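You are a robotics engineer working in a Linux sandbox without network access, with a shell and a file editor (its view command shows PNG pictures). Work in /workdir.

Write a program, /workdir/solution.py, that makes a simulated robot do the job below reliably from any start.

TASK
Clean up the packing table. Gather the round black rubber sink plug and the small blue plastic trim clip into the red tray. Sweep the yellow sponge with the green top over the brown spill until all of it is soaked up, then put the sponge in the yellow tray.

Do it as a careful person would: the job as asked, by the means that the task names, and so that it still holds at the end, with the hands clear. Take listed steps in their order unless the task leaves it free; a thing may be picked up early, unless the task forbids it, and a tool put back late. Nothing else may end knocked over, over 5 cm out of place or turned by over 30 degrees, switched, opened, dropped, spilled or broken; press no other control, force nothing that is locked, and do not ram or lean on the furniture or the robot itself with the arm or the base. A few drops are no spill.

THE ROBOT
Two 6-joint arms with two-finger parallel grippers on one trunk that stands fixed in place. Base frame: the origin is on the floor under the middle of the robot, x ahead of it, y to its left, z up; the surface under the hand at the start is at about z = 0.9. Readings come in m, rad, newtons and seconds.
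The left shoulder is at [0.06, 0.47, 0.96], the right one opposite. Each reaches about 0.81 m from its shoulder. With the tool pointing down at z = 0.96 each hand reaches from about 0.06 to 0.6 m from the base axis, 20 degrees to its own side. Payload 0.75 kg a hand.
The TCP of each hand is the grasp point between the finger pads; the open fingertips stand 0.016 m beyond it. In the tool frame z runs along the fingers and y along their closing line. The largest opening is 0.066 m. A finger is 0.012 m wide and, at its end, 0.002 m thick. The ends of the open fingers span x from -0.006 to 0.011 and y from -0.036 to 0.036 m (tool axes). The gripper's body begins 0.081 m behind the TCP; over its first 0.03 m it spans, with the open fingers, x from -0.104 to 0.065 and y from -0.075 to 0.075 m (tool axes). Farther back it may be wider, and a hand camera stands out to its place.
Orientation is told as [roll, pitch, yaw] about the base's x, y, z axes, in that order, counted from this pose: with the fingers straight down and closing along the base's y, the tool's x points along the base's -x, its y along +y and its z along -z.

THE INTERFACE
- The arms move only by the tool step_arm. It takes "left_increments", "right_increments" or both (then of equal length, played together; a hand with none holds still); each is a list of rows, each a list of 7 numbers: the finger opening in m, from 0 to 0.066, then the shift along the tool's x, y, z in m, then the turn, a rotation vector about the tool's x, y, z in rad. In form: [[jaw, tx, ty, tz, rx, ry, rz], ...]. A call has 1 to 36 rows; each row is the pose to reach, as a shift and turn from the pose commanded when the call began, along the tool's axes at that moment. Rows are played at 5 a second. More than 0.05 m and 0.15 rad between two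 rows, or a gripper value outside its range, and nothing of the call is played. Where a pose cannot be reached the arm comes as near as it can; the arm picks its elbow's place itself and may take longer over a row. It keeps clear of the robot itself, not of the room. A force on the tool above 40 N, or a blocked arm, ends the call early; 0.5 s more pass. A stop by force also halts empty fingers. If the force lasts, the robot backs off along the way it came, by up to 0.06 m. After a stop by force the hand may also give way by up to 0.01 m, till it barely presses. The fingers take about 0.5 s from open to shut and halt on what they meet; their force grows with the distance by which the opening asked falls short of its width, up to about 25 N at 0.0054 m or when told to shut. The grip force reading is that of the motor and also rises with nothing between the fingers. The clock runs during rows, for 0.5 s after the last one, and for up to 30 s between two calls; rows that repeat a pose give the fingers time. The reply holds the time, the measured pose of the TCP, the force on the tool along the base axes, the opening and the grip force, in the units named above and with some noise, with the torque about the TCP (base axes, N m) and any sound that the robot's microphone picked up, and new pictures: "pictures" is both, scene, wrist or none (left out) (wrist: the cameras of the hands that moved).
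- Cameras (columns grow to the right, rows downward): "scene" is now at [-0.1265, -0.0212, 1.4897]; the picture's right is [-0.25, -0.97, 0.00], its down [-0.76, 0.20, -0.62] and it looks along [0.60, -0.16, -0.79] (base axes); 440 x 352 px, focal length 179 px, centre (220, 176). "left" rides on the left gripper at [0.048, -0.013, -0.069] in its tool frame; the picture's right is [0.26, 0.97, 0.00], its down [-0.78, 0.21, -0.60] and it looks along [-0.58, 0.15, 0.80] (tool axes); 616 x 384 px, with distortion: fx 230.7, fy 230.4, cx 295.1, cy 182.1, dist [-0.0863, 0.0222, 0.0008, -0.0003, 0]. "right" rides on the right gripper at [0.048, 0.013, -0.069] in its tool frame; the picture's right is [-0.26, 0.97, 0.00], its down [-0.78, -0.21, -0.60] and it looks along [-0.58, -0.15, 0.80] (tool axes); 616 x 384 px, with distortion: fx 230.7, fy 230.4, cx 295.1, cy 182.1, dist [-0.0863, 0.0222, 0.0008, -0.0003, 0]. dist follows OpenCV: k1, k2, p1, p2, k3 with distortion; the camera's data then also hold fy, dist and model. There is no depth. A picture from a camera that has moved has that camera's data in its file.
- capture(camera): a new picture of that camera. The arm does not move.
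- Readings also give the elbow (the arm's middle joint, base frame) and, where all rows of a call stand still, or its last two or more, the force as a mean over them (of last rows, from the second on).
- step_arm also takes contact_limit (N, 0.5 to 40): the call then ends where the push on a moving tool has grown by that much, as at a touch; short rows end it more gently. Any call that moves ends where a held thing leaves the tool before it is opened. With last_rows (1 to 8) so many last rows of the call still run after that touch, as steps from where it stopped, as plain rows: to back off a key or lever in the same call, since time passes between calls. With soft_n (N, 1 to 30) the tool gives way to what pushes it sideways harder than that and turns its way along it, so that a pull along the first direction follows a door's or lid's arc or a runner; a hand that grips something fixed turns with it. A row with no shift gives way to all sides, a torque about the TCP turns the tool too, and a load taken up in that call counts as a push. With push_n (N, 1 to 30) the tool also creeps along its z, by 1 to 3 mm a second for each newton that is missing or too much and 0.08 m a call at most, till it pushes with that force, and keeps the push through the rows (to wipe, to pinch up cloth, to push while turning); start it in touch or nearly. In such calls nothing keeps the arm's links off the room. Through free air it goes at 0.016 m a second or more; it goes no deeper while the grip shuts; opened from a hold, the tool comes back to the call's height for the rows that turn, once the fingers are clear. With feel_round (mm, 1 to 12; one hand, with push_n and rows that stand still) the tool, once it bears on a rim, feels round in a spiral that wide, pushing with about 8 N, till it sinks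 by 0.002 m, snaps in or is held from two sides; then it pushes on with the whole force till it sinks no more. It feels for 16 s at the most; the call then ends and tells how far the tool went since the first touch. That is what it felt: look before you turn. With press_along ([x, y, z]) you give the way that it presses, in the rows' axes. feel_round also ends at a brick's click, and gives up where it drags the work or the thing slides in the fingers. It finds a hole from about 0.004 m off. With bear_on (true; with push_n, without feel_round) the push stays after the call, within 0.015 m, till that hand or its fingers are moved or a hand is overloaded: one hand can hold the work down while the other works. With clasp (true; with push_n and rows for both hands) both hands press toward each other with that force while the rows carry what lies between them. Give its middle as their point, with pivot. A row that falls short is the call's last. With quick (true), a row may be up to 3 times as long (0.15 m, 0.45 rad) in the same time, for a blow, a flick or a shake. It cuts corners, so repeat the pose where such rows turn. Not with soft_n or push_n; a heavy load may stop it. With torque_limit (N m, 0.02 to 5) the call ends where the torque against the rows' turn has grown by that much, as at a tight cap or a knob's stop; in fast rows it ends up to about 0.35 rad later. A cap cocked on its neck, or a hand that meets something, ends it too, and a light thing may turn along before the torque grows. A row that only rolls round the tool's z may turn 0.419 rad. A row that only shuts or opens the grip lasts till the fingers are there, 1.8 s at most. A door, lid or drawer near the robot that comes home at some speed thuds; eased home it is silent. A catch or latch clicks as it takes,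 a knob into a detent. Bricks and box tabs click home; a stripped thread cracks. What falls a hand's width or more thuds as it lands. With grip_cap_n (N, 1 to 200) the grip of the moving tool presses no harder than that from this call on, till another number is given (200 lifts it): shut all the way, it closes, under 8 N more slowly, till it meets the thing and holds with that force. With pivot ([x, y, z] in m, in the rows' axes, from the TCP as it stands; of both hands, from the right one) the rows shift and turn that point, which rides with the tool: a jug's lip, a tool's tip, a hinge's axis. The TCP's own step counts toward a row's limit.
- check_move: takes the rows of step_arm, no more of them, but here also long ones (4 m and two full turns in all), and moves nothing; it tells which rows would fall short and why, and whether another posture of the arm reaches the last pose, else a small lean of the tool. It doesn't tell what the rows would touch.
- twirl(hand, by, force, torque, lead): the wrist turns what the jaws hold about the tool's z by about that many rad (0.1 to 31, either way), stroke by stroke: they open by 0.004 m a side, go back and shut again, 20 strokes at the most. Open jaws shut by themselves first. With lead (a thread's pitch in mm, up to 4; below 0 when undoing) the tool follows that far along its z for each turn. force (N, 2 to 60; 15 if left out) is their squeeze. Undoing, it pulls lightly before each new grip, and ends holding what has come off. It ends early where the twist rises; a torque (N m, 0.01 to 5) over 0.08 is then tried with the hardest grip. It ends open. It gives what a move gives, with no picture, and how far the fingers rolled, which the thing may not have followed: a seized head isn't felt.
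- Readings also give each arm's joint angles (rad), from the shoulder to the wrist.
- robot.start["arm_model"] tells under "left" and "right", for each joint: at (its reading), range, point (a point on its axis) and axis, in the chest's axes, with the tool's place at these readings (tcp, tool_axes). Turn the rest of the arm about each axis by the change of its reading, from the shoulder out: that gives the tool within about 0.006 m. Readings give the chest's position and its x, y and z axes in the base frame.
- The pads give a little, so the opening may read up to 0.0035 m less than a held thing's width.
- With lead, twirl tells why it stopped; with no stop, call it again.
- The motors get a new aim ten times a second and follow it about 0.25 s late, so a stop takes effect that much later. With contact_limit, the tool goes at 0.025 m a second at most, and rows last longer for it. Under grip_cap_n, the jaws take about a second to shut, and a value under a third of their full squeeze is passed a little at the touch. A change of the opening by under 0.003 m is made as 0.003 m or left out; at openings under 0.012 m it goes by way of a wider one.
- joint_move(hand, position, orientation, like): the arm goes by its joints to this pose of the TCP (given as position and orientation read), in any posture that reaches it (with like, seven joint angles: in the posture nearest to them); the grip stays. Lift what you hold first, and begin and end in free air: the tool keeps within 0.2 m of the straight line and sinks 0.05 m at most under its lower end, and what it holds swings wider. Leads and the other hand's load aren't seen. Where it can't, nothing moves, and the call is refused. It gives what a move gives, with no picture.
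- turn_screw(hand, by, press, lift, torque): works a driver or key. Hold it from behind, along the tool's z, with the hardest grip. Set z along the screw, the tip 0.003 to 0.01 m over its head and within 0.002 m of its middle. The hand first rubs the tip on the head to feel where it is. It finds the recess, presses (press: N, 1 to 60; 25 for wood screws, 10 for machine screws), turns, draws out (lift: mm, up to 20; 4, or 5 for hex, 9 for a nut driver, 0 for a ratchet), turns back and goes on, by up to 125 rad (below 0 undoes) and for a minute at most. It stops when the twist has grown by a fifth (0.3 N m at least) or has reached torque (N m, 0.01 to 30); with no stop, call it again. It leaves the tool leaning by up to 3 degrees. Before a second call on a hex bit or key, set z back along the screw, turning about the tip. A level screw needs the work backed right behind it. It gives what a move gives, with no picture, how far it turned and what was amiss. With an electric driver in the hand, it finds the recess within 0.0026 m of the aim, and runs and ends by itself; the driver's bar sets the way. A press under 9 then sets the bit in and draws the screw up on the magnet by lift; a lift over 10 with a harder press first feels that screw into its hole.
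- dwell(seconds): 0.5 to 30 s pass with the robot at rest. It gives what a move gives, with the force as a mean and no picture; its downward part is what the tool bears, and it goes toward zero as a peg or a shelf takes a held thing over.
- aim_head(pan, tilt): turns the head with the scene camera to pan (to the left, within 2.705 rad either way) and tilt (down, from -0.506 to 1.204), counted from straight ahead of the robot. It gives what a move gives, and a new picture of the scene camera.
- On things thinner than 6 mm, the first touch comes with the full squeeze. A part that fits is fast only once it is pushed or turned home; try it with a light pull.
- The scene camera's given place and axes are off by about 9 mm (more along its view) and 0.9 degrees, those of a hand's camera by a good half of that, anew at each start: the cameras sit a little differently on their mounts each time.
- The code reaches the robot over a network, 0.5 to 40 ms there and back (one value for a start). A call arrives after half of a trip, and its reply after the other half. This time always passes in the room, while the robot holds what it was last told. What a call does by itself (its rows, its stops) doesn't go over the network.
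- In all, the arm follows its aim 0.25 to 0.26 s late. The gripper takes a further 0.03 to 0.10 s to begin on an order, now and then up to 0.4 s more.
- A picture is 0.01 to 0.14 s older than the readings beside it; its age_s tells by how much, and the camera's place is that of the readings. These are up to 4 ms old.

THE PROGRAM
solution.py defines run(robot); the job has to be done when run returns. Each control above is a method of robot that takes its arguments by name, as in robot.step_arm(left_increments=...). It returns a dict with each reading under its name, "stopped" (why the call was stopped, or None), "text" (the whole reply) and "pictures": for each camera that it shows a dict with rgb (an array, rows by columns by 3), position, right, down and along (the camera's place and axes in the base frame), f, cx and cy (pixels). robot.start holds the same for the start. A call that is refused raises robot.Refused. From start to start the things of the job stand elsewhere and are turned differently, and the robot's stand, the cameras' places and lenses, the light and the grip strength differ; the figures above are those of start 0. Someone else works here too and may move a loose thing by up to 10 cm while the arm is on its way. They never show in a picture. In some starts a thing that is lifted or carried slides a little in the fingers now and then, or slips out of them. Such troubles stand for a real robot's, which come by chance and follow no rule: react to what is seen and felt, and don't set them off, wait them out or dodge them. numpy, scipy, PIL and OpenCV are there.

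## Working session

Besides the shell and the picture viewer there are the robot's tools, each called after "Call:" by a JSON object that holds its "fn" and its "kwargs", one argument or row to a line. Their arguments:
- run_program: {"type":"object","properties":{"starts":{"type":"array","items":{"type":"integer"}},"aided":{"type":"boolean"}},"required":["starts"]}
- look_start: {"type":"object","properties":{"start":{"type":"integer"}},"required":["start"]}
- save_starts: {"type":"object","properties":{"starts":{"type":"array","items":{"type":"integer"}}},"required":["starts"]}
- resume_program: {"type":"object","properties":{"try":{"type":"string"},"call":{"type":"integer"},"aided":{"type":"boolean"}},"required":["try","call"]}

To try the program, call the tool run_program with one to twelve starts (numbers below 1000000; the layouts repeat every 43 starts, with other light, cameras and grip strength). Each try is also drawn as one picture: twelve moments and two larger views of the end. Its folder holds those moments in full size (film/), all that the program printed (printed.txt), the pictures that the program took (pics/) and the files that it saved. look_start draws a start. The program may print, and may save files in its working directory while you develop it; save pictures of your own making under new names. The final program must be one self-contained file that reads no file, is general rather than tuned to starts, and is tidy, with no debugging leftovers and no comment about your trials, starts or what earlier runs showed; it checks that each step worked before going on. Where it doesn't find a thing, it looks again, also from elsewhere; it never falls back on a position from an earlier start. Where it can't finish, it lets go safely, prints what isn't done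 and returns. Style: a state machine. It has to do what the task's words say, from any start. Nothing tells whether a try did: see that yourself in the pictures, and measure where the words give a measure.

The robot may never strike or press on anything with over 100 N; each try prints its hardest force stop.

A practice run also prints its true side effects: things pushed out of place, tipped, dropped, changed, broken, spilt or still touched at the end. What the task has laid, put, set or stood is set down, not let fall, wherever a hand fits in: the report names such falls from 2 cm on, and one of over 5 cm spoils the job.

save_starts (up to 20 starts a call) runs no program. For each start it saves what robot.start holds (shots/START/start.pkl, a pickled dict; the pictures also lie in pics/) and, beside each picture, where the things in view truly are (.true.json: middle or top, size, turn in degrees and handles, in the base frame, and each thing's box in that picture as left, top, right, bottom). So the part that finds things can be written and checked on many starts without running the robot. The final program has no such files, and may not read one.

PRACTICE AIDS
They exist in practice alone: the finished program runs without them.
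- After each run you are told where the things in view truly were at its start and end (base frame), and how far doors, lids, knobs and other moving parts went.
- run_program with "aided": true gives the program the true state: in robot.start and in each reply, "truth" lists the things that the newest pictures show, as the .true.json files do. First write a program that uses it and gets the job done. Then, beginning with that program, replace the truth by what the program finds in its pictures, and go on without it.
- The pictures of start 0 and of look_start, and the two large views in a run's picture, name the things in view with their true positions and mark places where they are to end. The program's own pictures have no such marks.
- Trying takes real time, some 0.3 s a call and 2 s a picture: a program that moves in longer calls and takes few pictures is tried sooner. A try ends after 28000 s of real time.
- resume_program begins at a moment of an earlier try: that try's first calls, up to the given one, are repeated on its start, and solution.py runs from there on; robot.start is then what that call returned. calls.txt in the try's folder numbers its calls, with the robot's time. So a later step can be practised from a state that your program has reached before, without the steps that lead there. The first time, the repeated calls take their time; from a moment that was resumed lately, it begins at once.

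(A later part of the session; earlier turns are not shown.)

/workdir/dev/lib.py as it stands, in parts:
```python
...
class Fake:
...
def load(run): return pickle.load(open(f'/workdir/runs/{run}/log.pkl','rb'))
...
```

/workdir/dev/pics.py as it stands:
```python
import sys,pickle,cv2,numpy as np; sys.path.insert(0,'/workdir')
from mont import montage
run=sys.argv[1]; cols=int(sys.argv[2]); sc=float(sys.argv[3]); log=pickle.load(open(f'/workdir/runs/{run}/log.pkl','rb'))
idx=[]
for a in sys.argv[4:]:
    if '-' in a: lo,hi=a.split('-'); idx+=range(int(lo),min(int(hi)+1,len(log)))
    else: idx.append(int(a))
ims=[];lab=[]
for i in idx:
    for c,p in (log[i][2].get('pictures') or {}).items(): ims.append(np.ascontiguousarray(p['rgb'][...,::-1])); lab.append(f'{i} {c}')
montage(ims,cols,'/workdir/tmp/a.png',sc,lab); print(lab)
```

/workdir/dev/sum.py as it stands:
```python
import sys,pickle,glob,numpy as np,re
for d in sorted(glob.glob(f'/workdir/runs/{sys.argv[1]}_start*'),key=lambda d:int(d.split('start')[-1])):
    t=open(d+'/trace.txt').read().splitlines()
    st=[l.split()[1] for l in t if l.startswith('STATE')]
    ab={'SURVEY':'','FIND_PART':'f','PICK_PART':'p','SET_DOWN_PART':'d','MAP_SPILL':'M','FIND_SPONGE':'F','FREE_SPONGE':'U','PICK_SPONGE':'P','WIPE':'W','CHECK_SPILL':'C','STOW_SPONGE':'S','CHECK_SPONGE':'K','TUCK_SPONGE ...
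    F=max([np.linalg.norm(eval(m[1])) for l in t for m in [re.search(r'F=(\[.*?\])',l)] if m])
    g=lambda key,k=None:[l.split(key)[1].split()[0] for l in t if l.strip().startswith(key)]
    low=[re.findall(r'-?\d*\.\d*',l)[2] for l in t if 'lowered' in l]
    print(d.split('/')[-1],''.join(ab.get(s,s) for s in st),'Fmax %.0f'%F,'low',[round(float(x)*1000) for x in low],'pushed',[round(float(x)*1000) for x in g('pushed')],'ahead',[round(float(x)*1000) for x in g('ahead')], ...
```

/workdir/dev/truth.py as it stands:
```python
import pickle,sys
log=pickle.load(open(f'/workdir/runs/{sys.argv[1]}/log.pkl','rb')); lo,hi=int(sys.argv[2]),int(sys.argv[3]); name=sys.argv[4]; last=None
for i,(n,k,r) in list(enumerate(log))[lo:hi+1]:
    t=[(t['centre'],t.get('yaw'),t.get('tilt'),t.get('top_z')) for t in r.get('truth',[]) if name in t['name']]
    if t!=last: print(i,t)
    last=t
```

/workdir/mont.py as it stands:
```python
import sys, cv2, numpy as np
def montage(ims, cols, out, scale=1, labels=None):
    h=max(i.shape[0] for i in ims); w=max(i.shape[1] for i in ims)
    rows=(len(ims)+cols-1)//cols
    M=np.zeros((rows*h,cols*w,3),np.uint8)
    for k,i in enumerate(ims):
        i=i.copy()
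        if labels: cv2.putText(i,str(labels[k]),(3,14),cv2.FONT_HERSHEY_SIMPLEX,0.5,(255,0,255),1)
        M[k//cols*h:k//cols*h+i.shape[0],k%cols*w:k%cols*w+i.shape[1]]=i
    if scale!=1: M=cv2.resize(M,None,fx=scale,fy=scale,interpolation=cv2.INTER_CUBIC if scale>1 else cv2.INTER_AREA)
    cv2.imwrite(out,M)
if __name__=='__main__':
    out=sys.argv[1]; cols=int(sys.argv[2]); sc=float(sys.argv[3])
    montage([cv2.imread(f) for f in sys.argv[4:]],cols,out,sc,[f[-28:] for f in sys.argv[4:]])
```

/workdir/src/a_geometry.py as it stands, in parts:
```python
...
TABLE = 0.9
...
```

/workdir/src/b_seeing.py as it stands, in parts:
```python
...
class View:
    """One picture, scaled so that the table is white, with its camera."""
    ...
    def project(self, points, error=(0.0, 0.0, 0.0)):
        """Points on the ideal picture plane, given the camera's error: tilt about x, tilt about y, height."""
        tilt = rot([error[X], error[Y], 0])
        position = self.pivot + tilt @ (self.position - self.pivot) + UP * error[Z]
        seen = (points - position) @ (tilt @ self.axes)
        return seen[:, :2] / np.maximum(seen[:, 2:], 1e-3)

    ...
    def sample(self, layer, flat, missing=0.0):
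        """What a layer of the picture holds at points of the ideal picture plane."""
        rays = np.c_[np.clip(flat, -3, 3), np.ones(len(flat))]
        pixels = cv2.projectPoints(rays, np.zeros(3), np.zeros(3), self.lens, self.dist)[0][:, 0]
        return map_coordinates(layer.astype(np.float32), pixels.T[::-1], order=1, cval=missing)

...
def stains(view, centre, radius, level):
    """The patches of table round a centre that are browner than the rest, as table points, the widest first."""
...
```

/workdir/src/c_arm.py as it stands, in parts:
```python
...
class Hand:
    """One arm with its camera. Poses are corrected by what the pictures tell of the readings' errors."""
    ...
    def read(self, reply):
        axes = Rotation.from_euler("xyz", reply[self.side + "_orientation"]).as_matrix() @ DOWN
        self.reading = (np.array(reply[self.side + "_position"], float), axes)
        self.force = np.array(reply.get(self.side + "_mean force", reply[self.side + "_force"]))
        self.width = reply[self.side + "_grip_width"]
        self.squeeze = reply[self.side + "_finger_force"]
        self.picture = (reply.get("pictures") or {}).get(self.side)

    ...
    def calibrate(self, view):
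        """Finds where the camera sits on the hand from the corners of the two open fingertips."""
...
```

View /workdir/tmp/b.png

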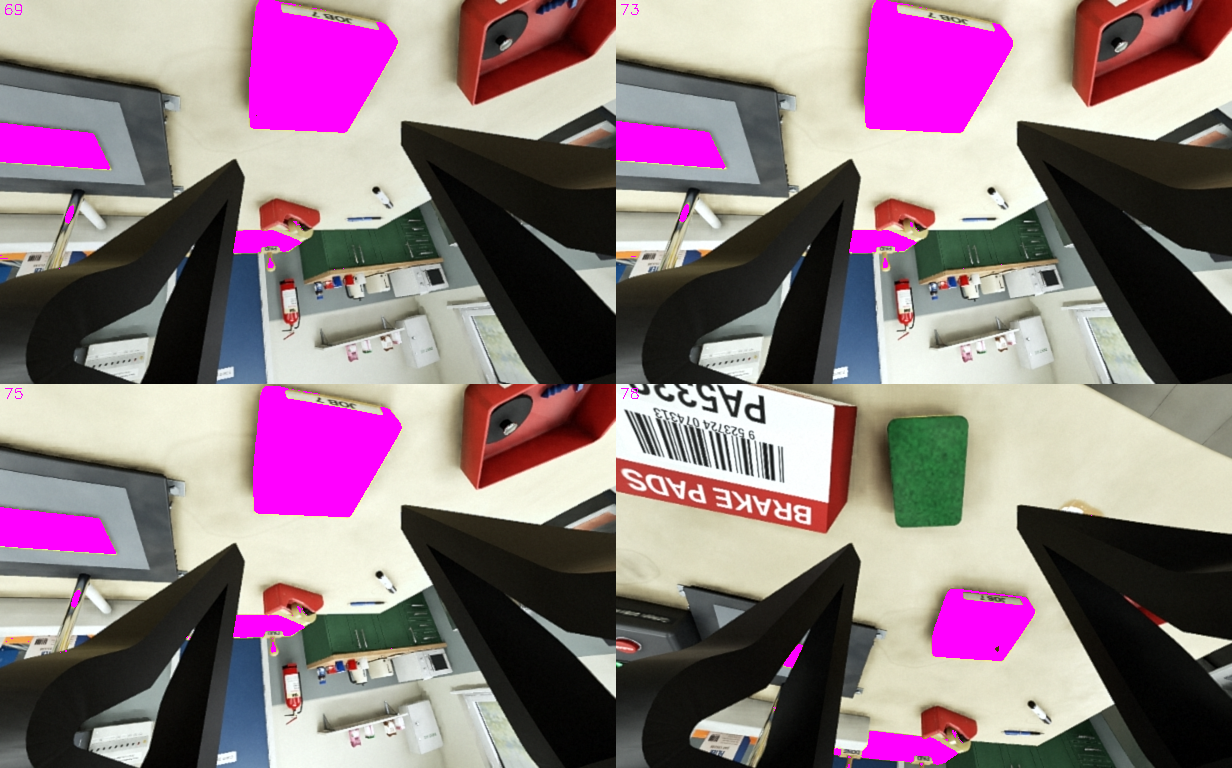

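```bash
cd /workdir && python3 - <<'E'
exec(open('/workdir/dev/lib.py').read())
import glob
ims=[];lab=[]
for run in ['015_start6','015_start8','015_start7','015_start9','015_start5','015_start1']:
    log=load(run)
    for side in ('left','right'):
        pics=[r for n,k,r in log if side in (r.get('pictures') or {}) and r[side+'_grip_width']>0.065][:6]
        for mode in ('min','max'):
            h=Hand(Fake(log),side); out=[]
            for j,r in enumerate(pics[(1 if mode=='min' else 0):]):
                h.read(r); v=View(h.picture)
                h.backdrop=np.maximum(h.backdrop,getattr(v.image,mode)(2)); c=h.calibrations; h.calibrate(v)
                out.append((h.mount*1000).round(1).tolist() if h.calibrations>c else None)
                if j==(1 if mode=='min' else 2) and side=='right' and run in('015_start6','015_start8'):
                    ims.append(cv2.cvtColor(((h.backdrop<0.55)*255).astype(np.uint8),cv2.COLOR_GRAY2BGR)); lab.append(run+mode)
            print(run,side,mode,out)
montage(ims,2,'/workdir/tmp/b.png',0.6,lab)
E
sed -n 210,366p runs/015_start7/trace.txt | grep -v '    fit' | sed 's/ pic *//' | cut -c1-150 | head -60
```

```text
015_start6 left min [None, [-0.4, -2.0, 3.1], [-0.5, -2.2, 3.2], [-0.6, -2.3, 3.7], [-0.6, -2.2, 3.5]]
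015_start6 left max [None, [-1.0, -2.3, 3.5], [-0.5, -1.9, 3.4], [-0.6, -2.1, 3.3], [-0.6, -2.2, 3.8], [-0.7, -2.2, 3.8]]
015_start6 right min [None, None, None, None, [-3.0, 3.9, -3.3]]
015_start6 right max [[-3.1, 3.6, -3.5], [-2.6, 3.5, -3.6], [-2.4, 3.5, -3.2], [-2.3, 3.3, -3.6], [-2.1, 3.5, -3.3], [-2.9, 3.9, -3.3]]
015_start8 left min [None, [-5.1, -4.3, -2.3], [-5.3, -4.2, -1.9], [-5.4, -4.6, -2.3], [-5.2, -4.3, -2.3]]
015_start8 left max [[-5.0, -4.5, -2.0], [-5.2, -4.4, -2.0], [-5.0, -4.3, -2.4], [-5.0, -4.2, -2.1], [-5.2, -4.6, -2.5], [-5.1, -4.2, -2.4]]
015_start8 right min [None, [-0.5, -10.1, 5.0], [-0.7, -10.0, 5.3], [-0.8, -10.2, 5.5], [-1.3, -10.2, 6.0]]
015_start8 right max [None, [-0.5, -9.9, 5.0], [-1.0, -10.0, 5.7], [-1.2, -10.0, 6.0], [-1.0, -10.1, 5.9], [-1.5, -10.1, 6.3]]
015_start7 left min [None, [5.3, -5.9, 0.6], [5.3, -6.1, 0.8], [5.1, -5.9, 0.8], [5.4, -6.1, 0.6]]
015_start7 left max [None, [5.4, -6.2, 0.5], [5.5, -6.0, 0.4], [5.6, -6.1, 0.5], [5.4, -5.9, 0.6], [5.6, -6.1, 0.4]]
015_start7 right min [None, [-8.1, -7.9, 6.0], [-8.4, -7.4, 5.7], [-8.4, -8.1, 5.6], [-8.4, -7.7, 5.9]]
015_start7 right max [None, [-8.6, -7.7, 5.9], [-8.0, -7.8, 5.9], [-8.3, -7.3, 5.5], [-8.2, -8.0, 5.4], [-8.2, -7.6, 5.7]]
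015_start9 left min [None, [0.1, 0.4, 5.2], [0.2, 0.2, 5.3], [0.2, -0.1, 5.3], [0.2, -0.2, 5.4]]
015_start9 left max [None, [0.2, -0.0, 5.6], [0.0, 0.4, 5.3], [0.3, 0.1, 5.3], [0.2, -0.2, 5.3], [0.3, -0.3, 5.4]]
015_start9 right min [None, [-5.5, -2.0, 0.5], [-5.4, -1.7, 0.4], [-5.3, -1.3, 0.3], [-5.4, -1.5, 1.0]]
015_start9 right max [None, [-5.3, -1.6, 0.9], [-5.4, -1.9, 0.4], [-5.3, -1.7, 0.2], [-5.2, -1.2, 0.2], [-5.4, -1.4, 0.9]]
015_start5 left min [None, [-14.4, 1.9, 7.2], [-13.8, 1.8, 7.4], [-14.3, 1.8, 7.2], [-14.3, 1.8, 7.3]]
015_start5 left max [None, [-14.1, 2.0, 7.3], [-14.4, 1.9, 7.4], [-13.8, 1.8, 7.6], [-14.2, 1.8, 7.2], [-14.2, 1.8, 7.2]]
015_start5 right min [None, None, [-11.3, 1.1, 8.8], [-11.0, 1.0, 8.8], [-10.7, 1.1, 8.8]]
015_start5 right max [[-11.3, 0.8, 8.8], [-11.4, 1.1, 9.0], [-11.1, 1.2, 8.9], [-11.3, 1.2, 9.0], [-10.9, 1.1, 8.8], [-10.5, 1.2, 8.8]]
015_start1 left min [None, [-2.5, 5.9, 3.4], [-2.4, 6.0, 4.0], [-2.9, 6.1, 3.7], [-2.8, 6.2, 3.8]]
015_start1 left max [[-2.5, 5.8, 3.6], [-2.4, 5.8, 3.2], [-2.5, 5.9, 3.5], [-2.5, 6.0, 4.1], [-2.9, 6.2, 3.8], [-2.8, 6.2, 3.9]]
015_start1 right min [None, [3.4, 2.0, 0.4], [3.0, 2.1, 0.2], [3.2, 2.1, 0.5], [2.9, 2.1, 0.4]]
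015_start1 right max [None, None, [3.2, 2.0, 0.7], [2.9, 2.0, 0.4], [3.4, 2.0, 0.5], [3.1, 2.1, 0.4]]
STATE FIND_SPONGE
  #113 r t=256.5 n=11 p=[0.358, -0.2599, 1.0763] o=[-0.051, 0.014, 0.618] F=[13.34, 10.88, 7.46] w=0.066 ff=0.0
    see sponge [ 0.3557 -0.2617  0.195 ] twist [ 2.7  2.4 -0.1] rise 0.0034
    carton [ 0.3857 -0.452   1.5708] [ 0.3905 -0.4476  1.6583] 0.12
    choose: slack 0.0300 room 0.0287 cost 0.0010
STATE PICK_SPONGE
  #114 r t=259.2 n=10 p=[0.3048, -0.2696, 0.9862] o=[-0.042, -0.232, 0.204] F=[3.9, 3.1, 6.8] w=0.066 ff=0.1
    see sponge [ 0.3562 -0.259   0.221 ] twist [ 2.2  3.  -0.1] rise 0.0011
  #115 r t=260.9 n=5 p=[0.2775, -0.2732, 0.9417] o=[-0.033, -0.255, 0.227] F=[0.5, 0.5, 7.5] w=0.066 ff=0.0
  #116 r t=261.8 n=2 p=[0.282, -0.2745, 0.9272] o=[-0.051, -0.239, 0.236] F=[-0.2, 1.4, 7.7] w=0.066 ff=0.1
  #117 r t=262.7 n=2 p=[0.2839, -0.2769, 0.9245] o=[-0.061, -0.232, 0.239] F=[-9.0, -8.3, -1.6] w=0.066 ff=0.1
    see sponge [ 0.355  -0.2562  0.231 ] twist [ 1.9  2.  -0.1] rise -0.0002
  #118 r t=263.8 n=2 p=[0.2952, -0.2692, 0.931] o=[-0.04, -0.232, 0.244] F=[-9.0, -8.2, -4.5] w=0.066 ff=0.0
    see sponge [ 0.3548 -0.2572  3.373 ] twist [ 1.7  2.  -0.1] rise 0.0002
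  #119 r t=264.8 n=2 p=[0.2976, -0.2696, 0.9297] o=[-0.038, -0.225, 0.237] F=[-8.8, -8.2, -3.3] w=0.066 ff=0.2
  #120 r t=265.8 n=2 p=[0.3051, -0.2683, 0.9297] o=[-0.04, -0.223, 0.239] F=[-9.6, -8.6, -2.2] w=0.066 ff=0.0
  #121 r t=266.7 n=2 p=[0.3099, -0.2678, 0.9299] o=[-0.039, -0.229, 0.244] F=[-9.5, -7.2, -1.4] w=0.066 ff=0.1
  #122 r t=267.7 n=2 p=[0.3193, -0.2634, 0.9302] o=[-0.036, -0.23, 0.245] F=[-9.5, -8.2, -2.6] w=0.066 ff=0.1
  #123 r t=268.4 n=1 p=[0.3195, -0.2632, 0.9303] o=[-0.036, -0.23, 0.245] F=[-9.59, -7.83, -1.96] w=0.066 ff=0.0
    ahead 0.03780506858891468 0.045664986670801974
    pushed 0.005330748007355862
  #124 r t=269.3 n=2 p=[0.338, -0.26, 0.9298] o=[-0.035, -0.224, 0.237] F=[-10.5, -8.2, -2.9] w=0.066 ff=0.2
  #125 r t=270.5 n=3 p=[0.349, -0.2566, 0.9248] o=[-0.047, -0.353, 0.243] F=[11.1, 9.4, 1.2] w=0.066 ff=0.0
  #126 r t=271.4 n=2 p=[0.3499, -0.2569, 0.9296] o=[-0.038, -0.384, 0.25] F=[9.7, 11.4, -0.1] w=0.066 ff=0.1
  #127 r t=273.1 n=3 p=[0.35, -0.2574, 0.9303] o=[-0.04, -0.386, 0.251] F=[6.39, 6.36, -2.95] w=0.0452 ff=5.1stopped in row 2 (right hand): the held t
  #128 r t=274.1 n=2 p=[0.3501, -0.2575, 0.9304] o=[-0.04, -0.384, 0.251] F=[-2.74, -1.88, -1.47] w=0.0452 ff=4.8
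    ahead 0.027102887230139407 0.026579591453422438
SETBACK the fingers have no good hold of the sponge
  #129 r t=275.4 n=4 p=[0.3486, -0.2587, 0.9892] o=[-0.056, -0.359, 0.253] F=[1.2, -0.4, -8.8] w=0.0452 ff=4.4
  #130 r t=276.5 n=2 p=[0.348, -0.2575, 0.9905] o=[-0.056, -0.365, 0.253] F=[2.86, 0.83, -8.17] w=0.066 ff=0.0
STATE FIND_SPONGE
  #131 r t=278.9 n=9 p=[0.3537, -0.2577, 1.0859] o=[-0.047, -0.007, 0.625] F=[-11.63, -7.69, -8.87] w=0.066 ff=0.0
    see sponge [ 0.3791 -0.2559  0.3037] twist [ 2.7  1.4 -0.1] rise 0.0031
    carton [ 0.3905 -0.4476  1.6583] [ 0.3929 -0.4479  1.6571] 0.13
    choose: slack 0.0300 room 0.0235 cost 0.0008
STATE PICK_SPONGE
  #132 r t=281.2 n=8 p=[0.3297, -0.273, 0.9866] o=[-0.052, -0.211, 0.314] F=[4.7, 2.4, 5.8] w=0.066 ff=0.1
    see sponge [ 0.3754 -0.2542  0.3288] twist [ 2.4  2.7 -0.1] rise 0.0013
  #133 r t=282.8 n=5 p=[0.3013, -0.2806, 0.9411] o=[-0.049, -0.241, 0.339] F=[1.0, 0.6, 7.4] w=0.066 ff=0.0
  #134 r t=283.8 n=2 p=[0.3023, -0.2798, 0.9277] o=[-0.056, -0.234, 0.346] F=[0.8, 1.1, 7.4] w=0.066 ff=0.0
  #135 r t=284.7 n=2 p=[0.3073, -0.28, 0.9246] o=[-0.061, -0.222, 0.347] F=[-9.9, -7.8, -3.0] w=0.066 ff=0.0
    see sponge [ 0.3736 -0.2513  0.3442] twist [ 2.2  1.9 -0.1] rise -0.0000
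  #136 r t=285.7 n=2 p=[0.3143, -0.274, 0.9295] o=[-0.051, -0.218, 0.356] F=[-10.2, -7.6, -3.3] w=0.066 ff=0.0
    see sponge [ 0.3741 -0.252   0.3406] twist [ 2.1  2.3 -0.1] rise 0.0007
  #137 r t=286.8 n=2 p=[0.32, -0.2716, 0.9283] o=[-0.05, -0.214, 0.356] F=[-9.2, -7.5, -2.2] w=0.066 ff=0.1
  #138 r t=287.7 n=2 p=[0.3257, -0.2706, 0.9298] o=[-0.049, -0.222, 0.347] F=[-11.0, -8.0, -2.3] w=0.066 ff=0.1
  #139 r t=288.6 n=2 p=[0.3326, -0.2682, 0.9298] o=[-0.045, -0.229, 0.347] F=[-10.7, -7.8, -1.6] w=0.066 ff=0.1
  #140 r t=289.5 n=2 p=[0.3403, -0.2629, 0.9292] o=[-0.045, -0.229, 0.358] F=[-10.3, -7.5, -2.2] w=0.066 ff=0.1
  #141 r t=290.2 n=1 p=[0.3405, -0.2628, 0.9293] o=[-0.045, -0.229, 0.356] F=[-10.2, -7.48, -3.01] w=0.066 ff=0.1
    ahead 0.04020940840574519 0.04999907752150036
    pushed 0.00814936514153803
  #142 r t=291.4 n=3 p=[0.303, -0.278, 0.9259] o=[-0.053, -0.217, 0.356] F=[11.5, 9.1, -1.9] w=0.066 ff=0.0
SETBACK the fingers pushed the sponge away
  #143 r t=292.7 n=4 p=[0.2997, -0.2812, 0.9949] o=[-0.061, -0.204, 0.354] F=[1.1, -0.7, -9.6] w=0.066 ff=0.1
STATE FIND_SPONGE
  #144 r t=294.6 n=7 p=[0.3718, -0.2533, 1.085] o=[-0.056, -0.009, 0.609] F=[-11.28, -7.86, -8.57] w=0.066 ff=0.1
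    see sponge [ 0.386  -0.2584  0.1748] twist [ 2.3  2.  -0.1] rise 0.0030
    carton [ 0.3929 -0.4479  1.6571] [ 0.3916 -0.4497  1.6595] 0.14
    choose: slack 0.0300 room 0.0294 cost 0.0010
STATE PICK_SPONGE
```

View /workdir/tmp/b.png

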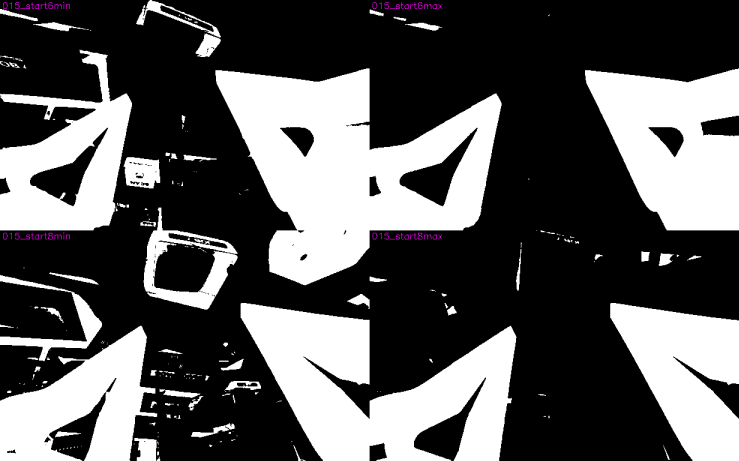

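```bash
cd /workdir && python3 dev/truth.py 015_start7 113 195 sponge; python3 dev/pics.py 015_start7 3 0.75 118 123 128 136 141 153 158 167 172 185 190
```

```text
113 [([0.349, -0.264, 0.916], None, None, 0.932)]
122 [([0.354, -0.259, 0.916], None, None, 0.932)]
124 [([0.367, -0.255, 0.916], None, None, 0.932)]
125 [([0.376, -0.256, 0.916], None, None, 0.932)]
126 [([0.376, -0.257, 0.916], None, None, 0.932)]
127 [([0.377, -0.257, 0.916], None, None, 0.933)]
129 [([0.373, -0.257, 0.973], None, None, 0.992)]
130 [([0.369, -0.259, 0.916], None, None, 0.932)]
139 [([0.375, -0.26, 0.916], None, None, 0.932)]
140 [([0.378, -0.26, 0.916], None, None, 0.932)]
151 [([0.381, -0.258, 0.916], None, None, 0.932)]
152 [([0.384, -0.256, 0.916], None, None, 0.932)]
153 [([0.391, -0.251, 0.916], None, None, 0.932)]
165 [([0.393, -0.248, 0.916], None, None, 0.932)]
166 [([0.396, -0.245, 0.916], None, None, 0.932)]
168 [([0.41, -0.237, 0.916], None, None, 0.932)]
169 [([0.422, -0.236, 0.916], None, None, 0.932)]
170 [([0.423, -0.236, 0.919], None, None, 0.938)]
171 [([0.424, -0.237, 0.92], None, None, 0.94)]
173 [([0.421, -0.236, 0.977], None, None, 0.999)]
174 [([0.415, -0.237, 0.916], None, None, 0.932)]
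184 [([0.416, -0.237, 0.916], None, None, 0.932)]
187 [([0.417, -0.237, 0.916], None, None, 0.932)]
189 [([0.418, -0.237, 0.917], None, None, 0.933)]
191 [([0.416, -0.238, 0.933], None, None, 0.951)]
192 [([0.383, -0.157, 0.948], None, None, 0.965)]
193 [([0.379, -0.158, 0.925], None, None, 0.942)]
194 [([0.382, -0.156, 0.918], None, None, 0.935)]
195 [([0.43, -0.104, 0.916], None, None, 0.932)]
['118 right', '123 right', '128 right', '136 right', '141 right', '158 right', '167 right', '172 right', '185 right', '190 right']
```

View /workdir/tmp/a.png

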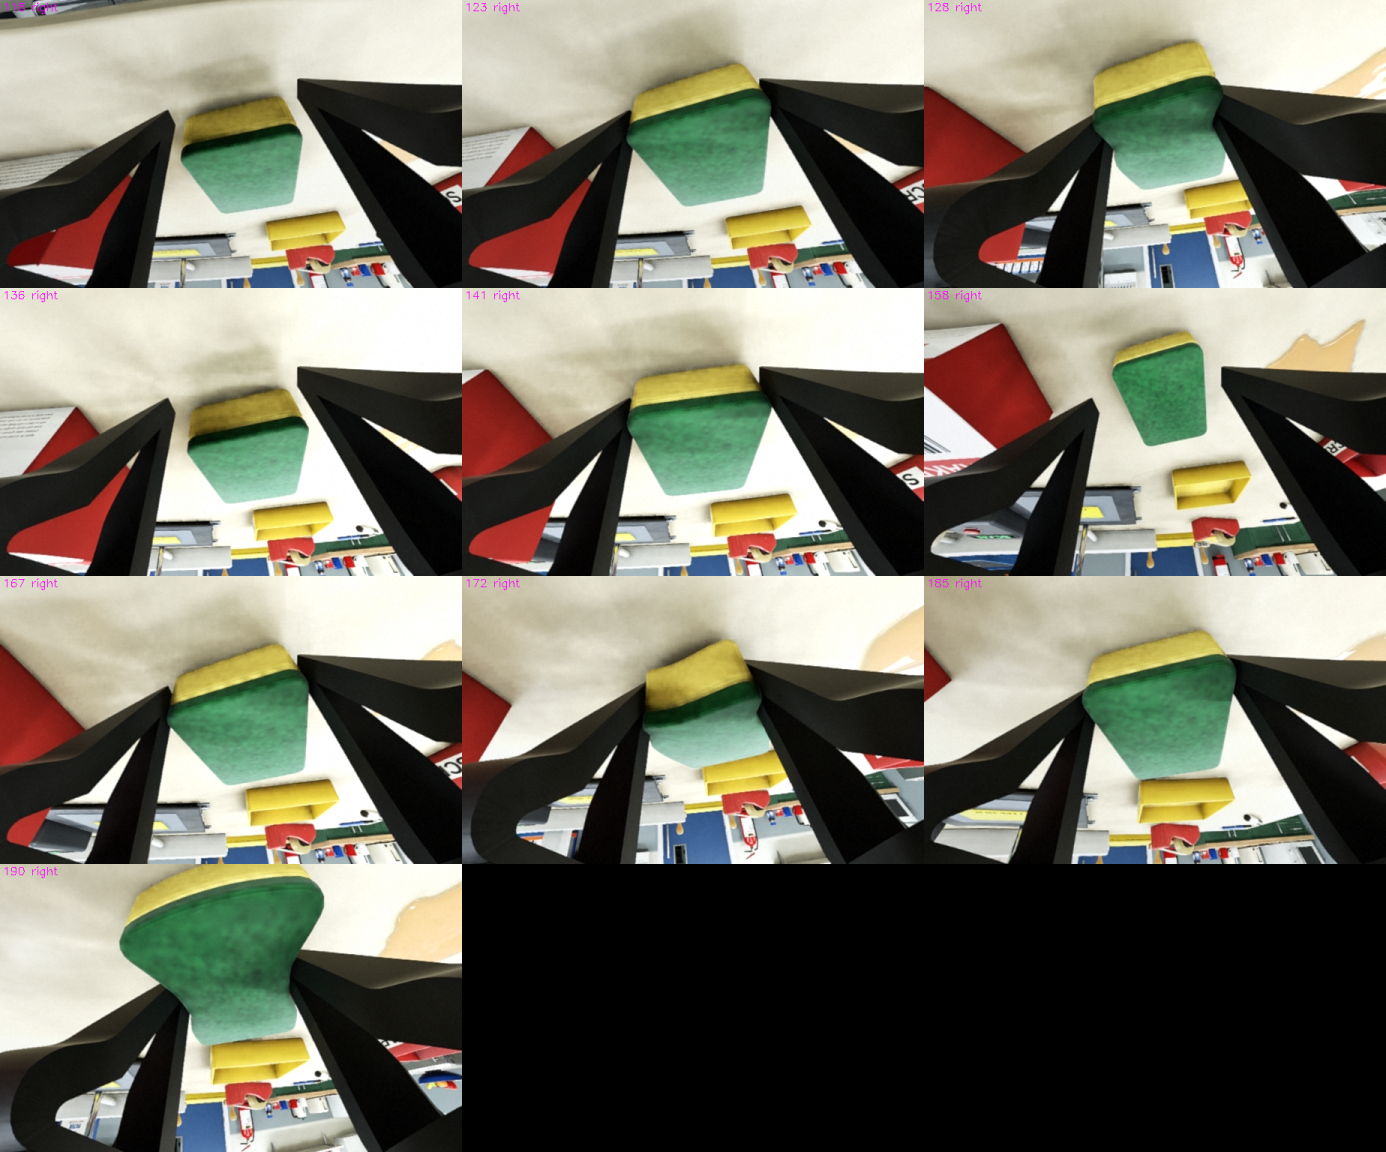

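```bash
cd /workdir && python3 dev/sum.py 014; python3 dev/sum.py 015; cat dev/exp7.py | head -50; cat dev/explib.py
```

```text
014_start0 fpdfpdfMFUFPWCSK. Fmax 33 low [3, 7, 2, -2, -1] pushed [4] ahead [37, 7, 6, 6] rem ['0'] intray ['[ 0.0026 -0.0017]']
014_start1 fpdfpdMFUFUFUFPFPWCSK. Fmax 32 low [2, 0, 2, 2, 1, 0, -2, -2] pushed [10, 3] ahead [44, 38, 10, 11, 11] rem ['0'] intray ['[0.0048 0.0045]']
014_start2 fpfpdfpdMFPWCSK. Fmax 34 low [3, 4, 8, 4, 0] pushed [3] ahead [36, 6, 5, 5] rem ['0'] intray ['[-0.0221  0.0042]']
014_start4 fpfpdfpdMFPWCSK. Fmax 31 low [3, 8, 1, 6, 1] pushed [1] ahead [34, 9, 9, 9] rem ['0'] intray ['[ 0.0063 -0.001 ]']
015_start1 fpdfpdMFUFPFPWCSK. Fmax 30 low [2, 0, 3, 3, 0, -2] pushed [9, 1] ahead [44, 34, 12, 10, 9] rem ['0'] intray ['[-0.0052  0.0033]']
015_start5 fpdfpdMFPWCSK. Fmax 32 low [3, 4, 2, 5, -2] pushed [7] ahead [39, 21, 20, 20] rem ['0'] intray ['[-0.0015 -0.0014]']
015_start6 fpdfpdMMMMMMMMMFPSK. Fmax 30 low [4, 3, 4, 4, -1] pushed [7] ahead [39, 17, 16] rem [] intray ['[-0.012   0.0083]']
015_start7 fpdfpdffffffffMFPFPFPFPFPWCSK. Fmax 34 low [4, 8, 2, -1] pushed [5, 8, 12, 5, 1] ahead [38, 27, 40, 43, 40, 45, 32, 3, 3, 4] rem ['0'] intray ['[-0.0043 -0.0047]']
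015_start8 fpdfpfpdMFUFUFUFUFUFUFUFUFFUFUFUFUFUFUFUFUF. Fmax 31 low [4, 1, 4, 5] pushed [] ahead [] rem [] intray []
015_start9 fpdffpdMFPWCSK. Fmax 30 low [4, 3, 4, 0] pushed [4] ahead [36, 14, 13, 14] rem ['0'] intray ['[-0.0195  0.0091]']

def run(robot):
    R=Hand(robot,'right'); R.mount=np.array([-0.0038,-0.0052,-0.0001]); R.calibrations=4; R.backdrop=np.ones((384,616)); R.rise=0.003; R.twist=rot(np.radians([-0.6,1.1,0]))
    tray=np.array([0.6226,-0.130,0.478])
    def lie():
        R.move(jaw=OPEN)
        R.travel(shifted(R.above(tray, 0.12), ahead=-0.01), height=0.1, look=True)
        view=R.look(); view.pivot=np.r_[tray[:2],TABLE+SPONGE.size[Z]]
        fit=measure(view,SPONGE,(0.2,0.2,0.015),tray,within=0.09)
        tilt=rot([fit.error[X],fit.error[Y],0]); top=view.pivot+tilt.T@([*(fit.place[:2]-tray[:2]),-fit.error[Z]])
        print('top',top,in_frame(top,tray),'normal',tilt.T@UP,[t['centre'] for t in robot.log[-1][2]['truth'] if t['name']=='sponge'])
        return top
    top=lie()
    for d in (0.025,):
        xy=tray[:2]+d*heading(0.478)
        lean=R.above(xy,0.03)[LEAN]
        g=pointing(xy,0.016,0.478,lean)
        R.travel(shifted(g,up=0.06),height=0.08,jaw=0.02)
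        for up in (0.04,0.03,0.02,0.01,0.0,0.0): R.nudge(shifted(g,up=up),look=up in (0.02,0.0))
        R.move(shifted(R.aim,ahead=-0.02),stride=0.005,look=True)
        R.rise_by(0.06)
        lie()


def truth(r,name):
    return [t for t in r['truth'] if t['name']==name][0]
def see(h,thing,doubt,prev=None):
    v=h.look(); c=candidates(v,thing)[0]
    starts=[c.place+[0,0,k*thing.period/3] for k in range(3)]+([prev] if prev is not None else [])
    place,err,res=min((refine(v,thing,Sighting(s,0,c.contour),np.array(doubt)) for s in starts),key=lambda f:f[2])
    assert res<1
    h.correct(err)
    print('fit',place,'err',np.degrees(err[:2]),round(err[2],4),'res',round(res,2),'tilt',np.degrees(cv2.Rodrigues(h.tilt)[0].ravel()),'rise',round(h.rise,4))
    return place
def over(h,place,tipz,lean,along=0.0,side=0.0):
    b=h.bearing(place); yaw=b+wrap(place[2]-b,math.pi)
    pose=np.r_[place[:2]+along*heading(yaw)+side*heading(yaw+math.pi/2),TABLE+tipz,yaw,lean,0]
    pose[:3]-=tool_axes(pose)[:,2]*0.016
    return pose
def tr(robot,name='sponge'):
    for n,k,r in robot.log[::-1]:
        if r.get('pictures'):
            t=[t for t in r['truth'] if t['name']==name]
            if t: print('   TRUE',{a:b for a,b in t[0].items() if a in('centre','size','turn','turn_deg','tilt','top')})
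            return
def spill(v):
    r,g,b=cv2.split(v.image)
    m=(r>0.85)&(r-b>0.13)&(r-g>0.2*(r-b))&(r-g<0.6*(r-b))&(b>0.45)
    m=cv2.morphologyEx(m.astype(np.uint8),cv2.MORPH_OPEN,np.ones((3,3)))
    n,lab,st,ce=cv2.connectedComponentsWithStats(m)
    out=[]
    for k in range(1,n):
        vv,uu=np.nonzero(lab==k); xy=v.on_table(np.c_[uu,vv])
        c=xy.mean(0)
        if 0.28<c[0]<0.55 and abs(c[1])<0.15: out.append((len(uu),c,np.ptp(xy,axis=0)))
    return sorted(out,key=lambda o:-o[0])
def grab(robot,R,lean=0.2,side=0.001):
    s=np.array(truth(robot.start,'sponge')['centre'])
    R.look()
    R.move(np.r_[s[:2]+[-0.03,0.02],1.10,0.4,0,0],look=True,jaw=OPEN); R.look()
    R.move(np.r_[s[:2]+[-0.02,0],1.05,0.7,0,0],look=True); R.look()
    print('cal',R.calibrate(),R.mount)
    p=see(R,SPONGE,[0.05,0.05,0.005])
    R.move(over(R,p,0.08,lean,-0.03),look=True,rest=2); p=see(R,SPONGE,[0.02,0.02,0.003],p)
    sp=spill(R.look()); print(sp)
    R.move(over(R,p,0.05,lean,-0.075,side),over(R,p,0.018,lean,-0.075,side))
    for along in (-0.07,-0.065):
        g=over(R,p,0.012,lean,along,side); R.move(R.aim+g-R.pose)
    p=see(R,SPONGE,[0.02,0.02,0.003],p)
    for along in (-0.06,-0.054,-0.048,-0.04,-0.03,-0.015,0.002):
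        g=over(R,p,0.012,lean,along,side); R.move(R.aim+g-R.pose)
    return p,sp
```

```bash
cd /workdir && python3 - <<'E'
exec(open('/workdir/dev/lib.py').read())
log=load('010_start6'); ims=[]; lab=[]
for i in (14,15,16,17):
    ims.append(np.ascontiguousarray(log[i][2]['pictures']['right']['rgb'][...,::-1])); lab.append(str(i))
log=load('015_start6')
for i,(n,k,r) in enumerate(log):
    if i in (62,72): 
        p=list(r['pictures'].values())[0]
        ims.append(np.ascontiguousarray(p['rgb'][...,::-1])); lab.append(str(i))
montage(ims,2,'/workdir/tmp/b.png',1.0,lab)
p=log[64][2]['pictures']['right']['rgb']; print(p[70,290],p[60,280],p[90,300],p[70,215],p[70,220],p[70,210],p[130,280])
E
```

```text
[255 255 228] [255 255 224] [254 255 220] [236 230 195] [205 196 158] [252 249 221] [255 251  65]
```

View /workdir/tmp/b.png

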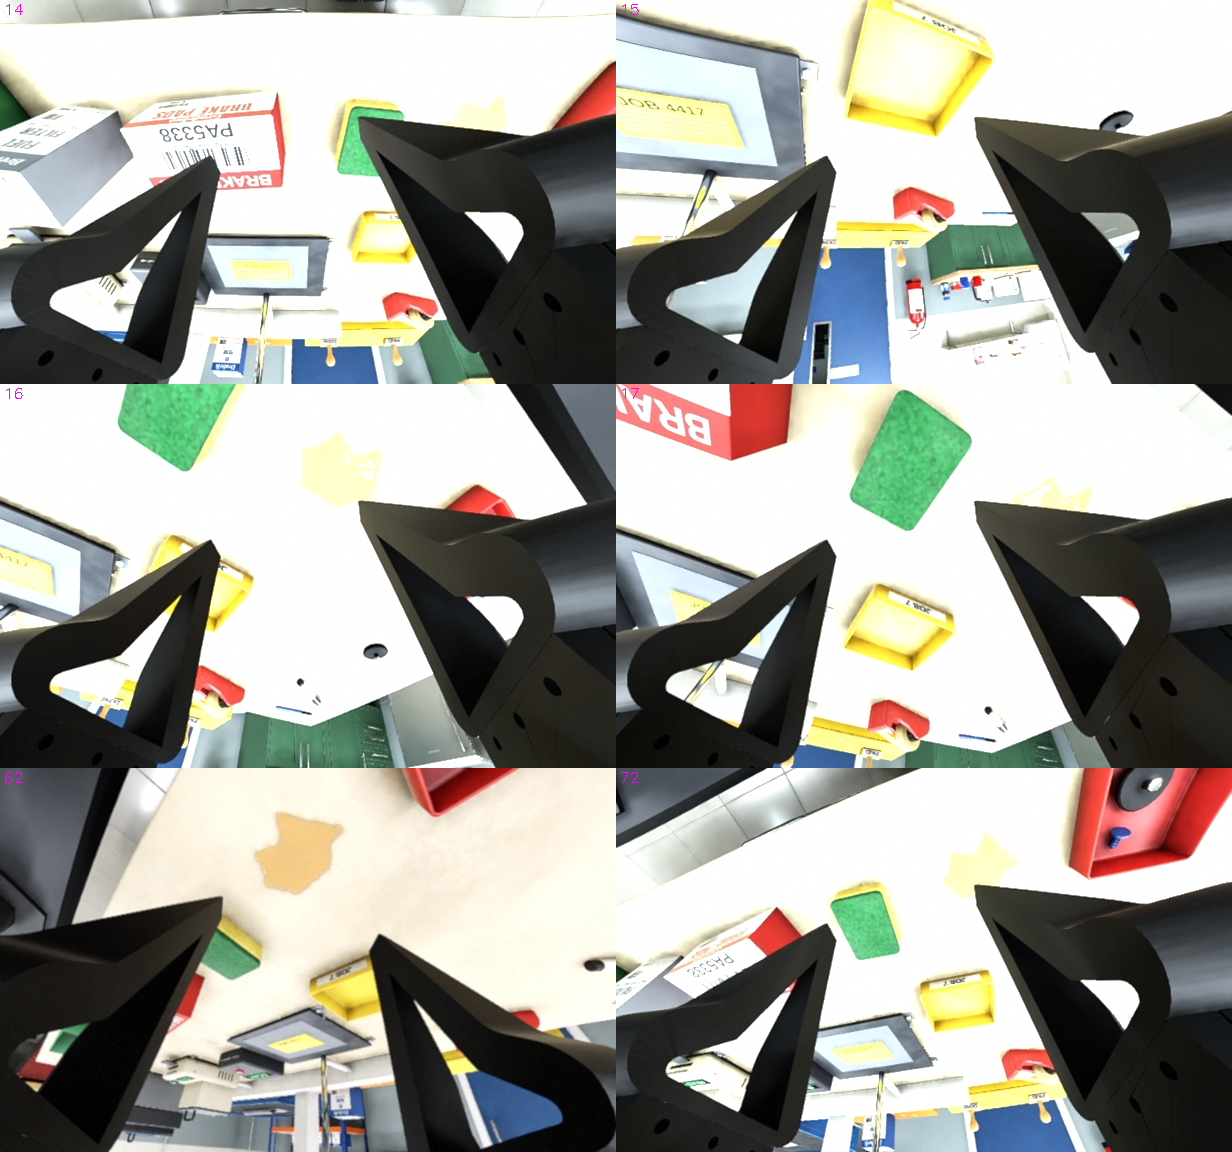

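```bash
cd /workdir && python3 - <<'E'
exec(open('/workdir/dev/lib.py').read())
pics=[(f's{s}',load(f'010_start{s}')[3][2]['pictures']['scene']) for s in S]
for d in sorted(glob.glob('shots/*/start.pkl'),key=lambda d:int(d.split('/')[1])): pics.append((d.split('/')[1],pickle.load(open(d,'rb'))['pictures']['scene']))
for n,p in pics:
    v=View(p); out=[]
    for patch in stains(v,np.array([0.45,-0.03]),0.25,0.1)[:3]:
        f=v.project(np.c_[patch,np.full(len(patch),TABLE)]); r,g,b=[v.sample(c,f).mean() for c in cv2.split(v.image)]
        out.append('(%.2f %.2f n%d r%.2f br%.2f)'%(*patch.mean(0),len(patch),r,(r-b)/r))
    print(n,'%.2f'%(p['rgb'].min(2)>250).mean(),*out)
E
```

```text
s0 0.01 (0.37 -0.11 n1050 r1.04 br0.26) (0.61 -0.13 n1237 r0.95 br0.36) (0.24 0.09 n642 r0.68 br0.21)
s1 0.05 (0.41 -0.05 n1237 r1.02 br0.26) (0.58 -0.15 n1647 r0.93 br0.28) (0.40 -0.22 n1174 r0.86 br0.25)
s2 0.01 (0.37 -0.10 n1171 r0.96 br0.29) (0.58 -0.22 n1018 r0.82 br0.16) (0.23 0.18 n221 r0.60 br0.21)
s4 0.00 (0.42 -0.11 n1194 r1.05 br0.29) (0.32 -0.22 n938 r0.77 br0.24) (0.29 0.18 n209 r0.62 br0.18)
s5 0.01 (0.37 -0.06 n1038 r1.00 br0.25) (0.51 -0.21 n215 r1.02 br0.50) (0.25 -0.20 n684 r0.71 br0.24)
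s6 0.09 (0.36 -0.01 n1200 r0.99 br0.29) (0.58 -0.09 n1949 r0.92 br0.32) (0.36 -0.19 n1152 r0.85 br0.14)
s7 0.01 (0.38 -0.11 n1254 r1.05 br0.29) (0.35 -0.24 n624 r0.84 br0.30) (0.25 0.17 n253 r0.63 br0.19)
s8 0.03 (0.42 -0.07 n1145 r0.97 br0.27) (0.57 -0.12 n1577 r0.90 br0.34) (0.39 -0.24 n477 r0.86 br0.24)
s9 0.00 (0.49 -0.13 n1135 r1.04 br0.26) (0.36 -0.03 n2272 r0.69 br0.21) (0.52 -0.22 n131 r0.96 br0.24)
s10 0.01 (0.44 -0.02 n1049 r1.02 br0.29) (0.38 -0.25 n374 r0.82 br0.25) (0.42 -0.18 n472 r0.90 br0.30)
s11 0.01 (0.42 -0.06 n1054 r1.07 br0.24) (0.52 -0.18 n1439 r0.98 br0.31) (0.39 -0.22 n1602 r0.87 br0.25)
s12 0.00 (0.37 -0.10 n1031 r0.99 br0.27) (0.58 -0.16 n324 r0.82 br0.16) (0.36 -0.24 n369 r0.87 br0.29)
0 0.01 (0.37 -0.10 n1038 r1.07 br0.23) (0.41 -0.27 n345 r0.97 br0.23) (0.60 -0.06 n113 r0.94 br0.26)
1 0.05 (0.41 -0.05 n1217 r1.00 br0.29) (0.39 -0.23 n861 r0.85 br0.28) (0.57 -0.16 n219 r0.86 br0.24)
2 0.01 (0.37 -0.09 n1117 r1.00 br0.29) (0.55 -0.18 n164 r0.79 br0.21) (0.32 -0.26 n147 r0.88 br0.16)
3 0.00 (0.37 -0.05 n994 r1.02 br0.27) (0.30 -0.17 n585 r0.81 br0.28) (0.40 0.09 n230 r0.75 br0.17)
4 0.00 (0.43 -0.10 n1140 r1.04 br0.28) (0.33 -0.22 n875 r0.77 br0.24) (0.30 0.03 n45 r0.62 br0.19)
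5 0.01 (0.37 -0.06 n996 r1.01 br0.26) (0.47 -0.26 n262 r0.82 br0.15) (0.24 0.13 n514 r0.64 br0.19)
6 0.07 (0.36 -0.00 n1187 r1.00 br0.28) (0.56 -0.11 n437 r0.95 br0.35) (0.36 -0.15 n542 r0.85 br0.15)
7 0.01 (0.38 -0.11 n1262 r1.02 br0.29) (0.35 -0.24 n646 r0.81 br0.29) (0.25 0.18 n69 r0.60 br0.18)
8 0.04 (0.42 -0.06 n1087 r0.97 br0.27) (0.44 0.02 n446 r0.74 br0.17) (0.39 -0.23 n525 r0.85 br0.26)
9 0.00 (0.48 -0.14 n842 r1.05 br0.29) (0.35 -0.03 n1995 r0.71 br0.23) (0.46 -0.27 n121 r0.83 br0.18)
10 0.01 (0.44 -0.02 n1042 r1.01 br0.28) (0.41 -0.21 n1277 r0.82 br0.30) (0.52 -0.18 n213 r0.79 br0.20)
11 0.01 (0.42 -0.06 n1000 r1.03 br0.28) (0.39 -0.22 n1526 r0.81 br0.30) (0.50 -0.17 n135 r0.84 br0.23)
12 0.00 (0.37 -0.10 n1017 r1.08 br0.26) (0.36 -0.25 n651 r0.89 br0.33) (0.24 -0.18 n581 r0.65 br0.19)
13 0.00 (0.38 -0.09 n1373 r1.13 br0.30) (0.43 -0.24 n516 r0.93 br0.30) (0.61 -0.18 n138 r0.97 br0.14)
14 0.00 (0.43 -0.16 n1309 r1.04 br0.30) (0.30 -0.03 n1200 r0.68 br0.22) (0.44 -0.04 n103 r0.86 br0.16)
15 0.01 (0.40 -0.10 n1119 r1.06 br0.26) (0.45 -0.21 n224 r0.94 br0.20) (0.27 -0.23 n256 r0.62 br0.16)
16 0.01 (0.37 -0.12 n1044 r1.06 br0.27) (0.33 -0.24 n327 r0.92 br0.27) (0.24 0.13 n344 r0.62 br0.19)
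17 0.00 (0.37 -0.01 n1261 r0.99 br0.30) (0.32 -0.22 n540 r0.81 br0.18) (0.35 -0.14 n206 r0.89 br0.25)
18 0.01 (0.37 -0.06 n1121 r1.09 br0.29) (0.37 0.06 n292 r0.90 br0.17) (0.35 -0.23 n314 r0.97 br0.18)
19 0.02 (0.41 -0.01 n939 r1.11 br0.26) (0.34 -0.17 n320 r0.88 br0.32) (0.40 -0.24 n254 r0.87 br0.17)
```

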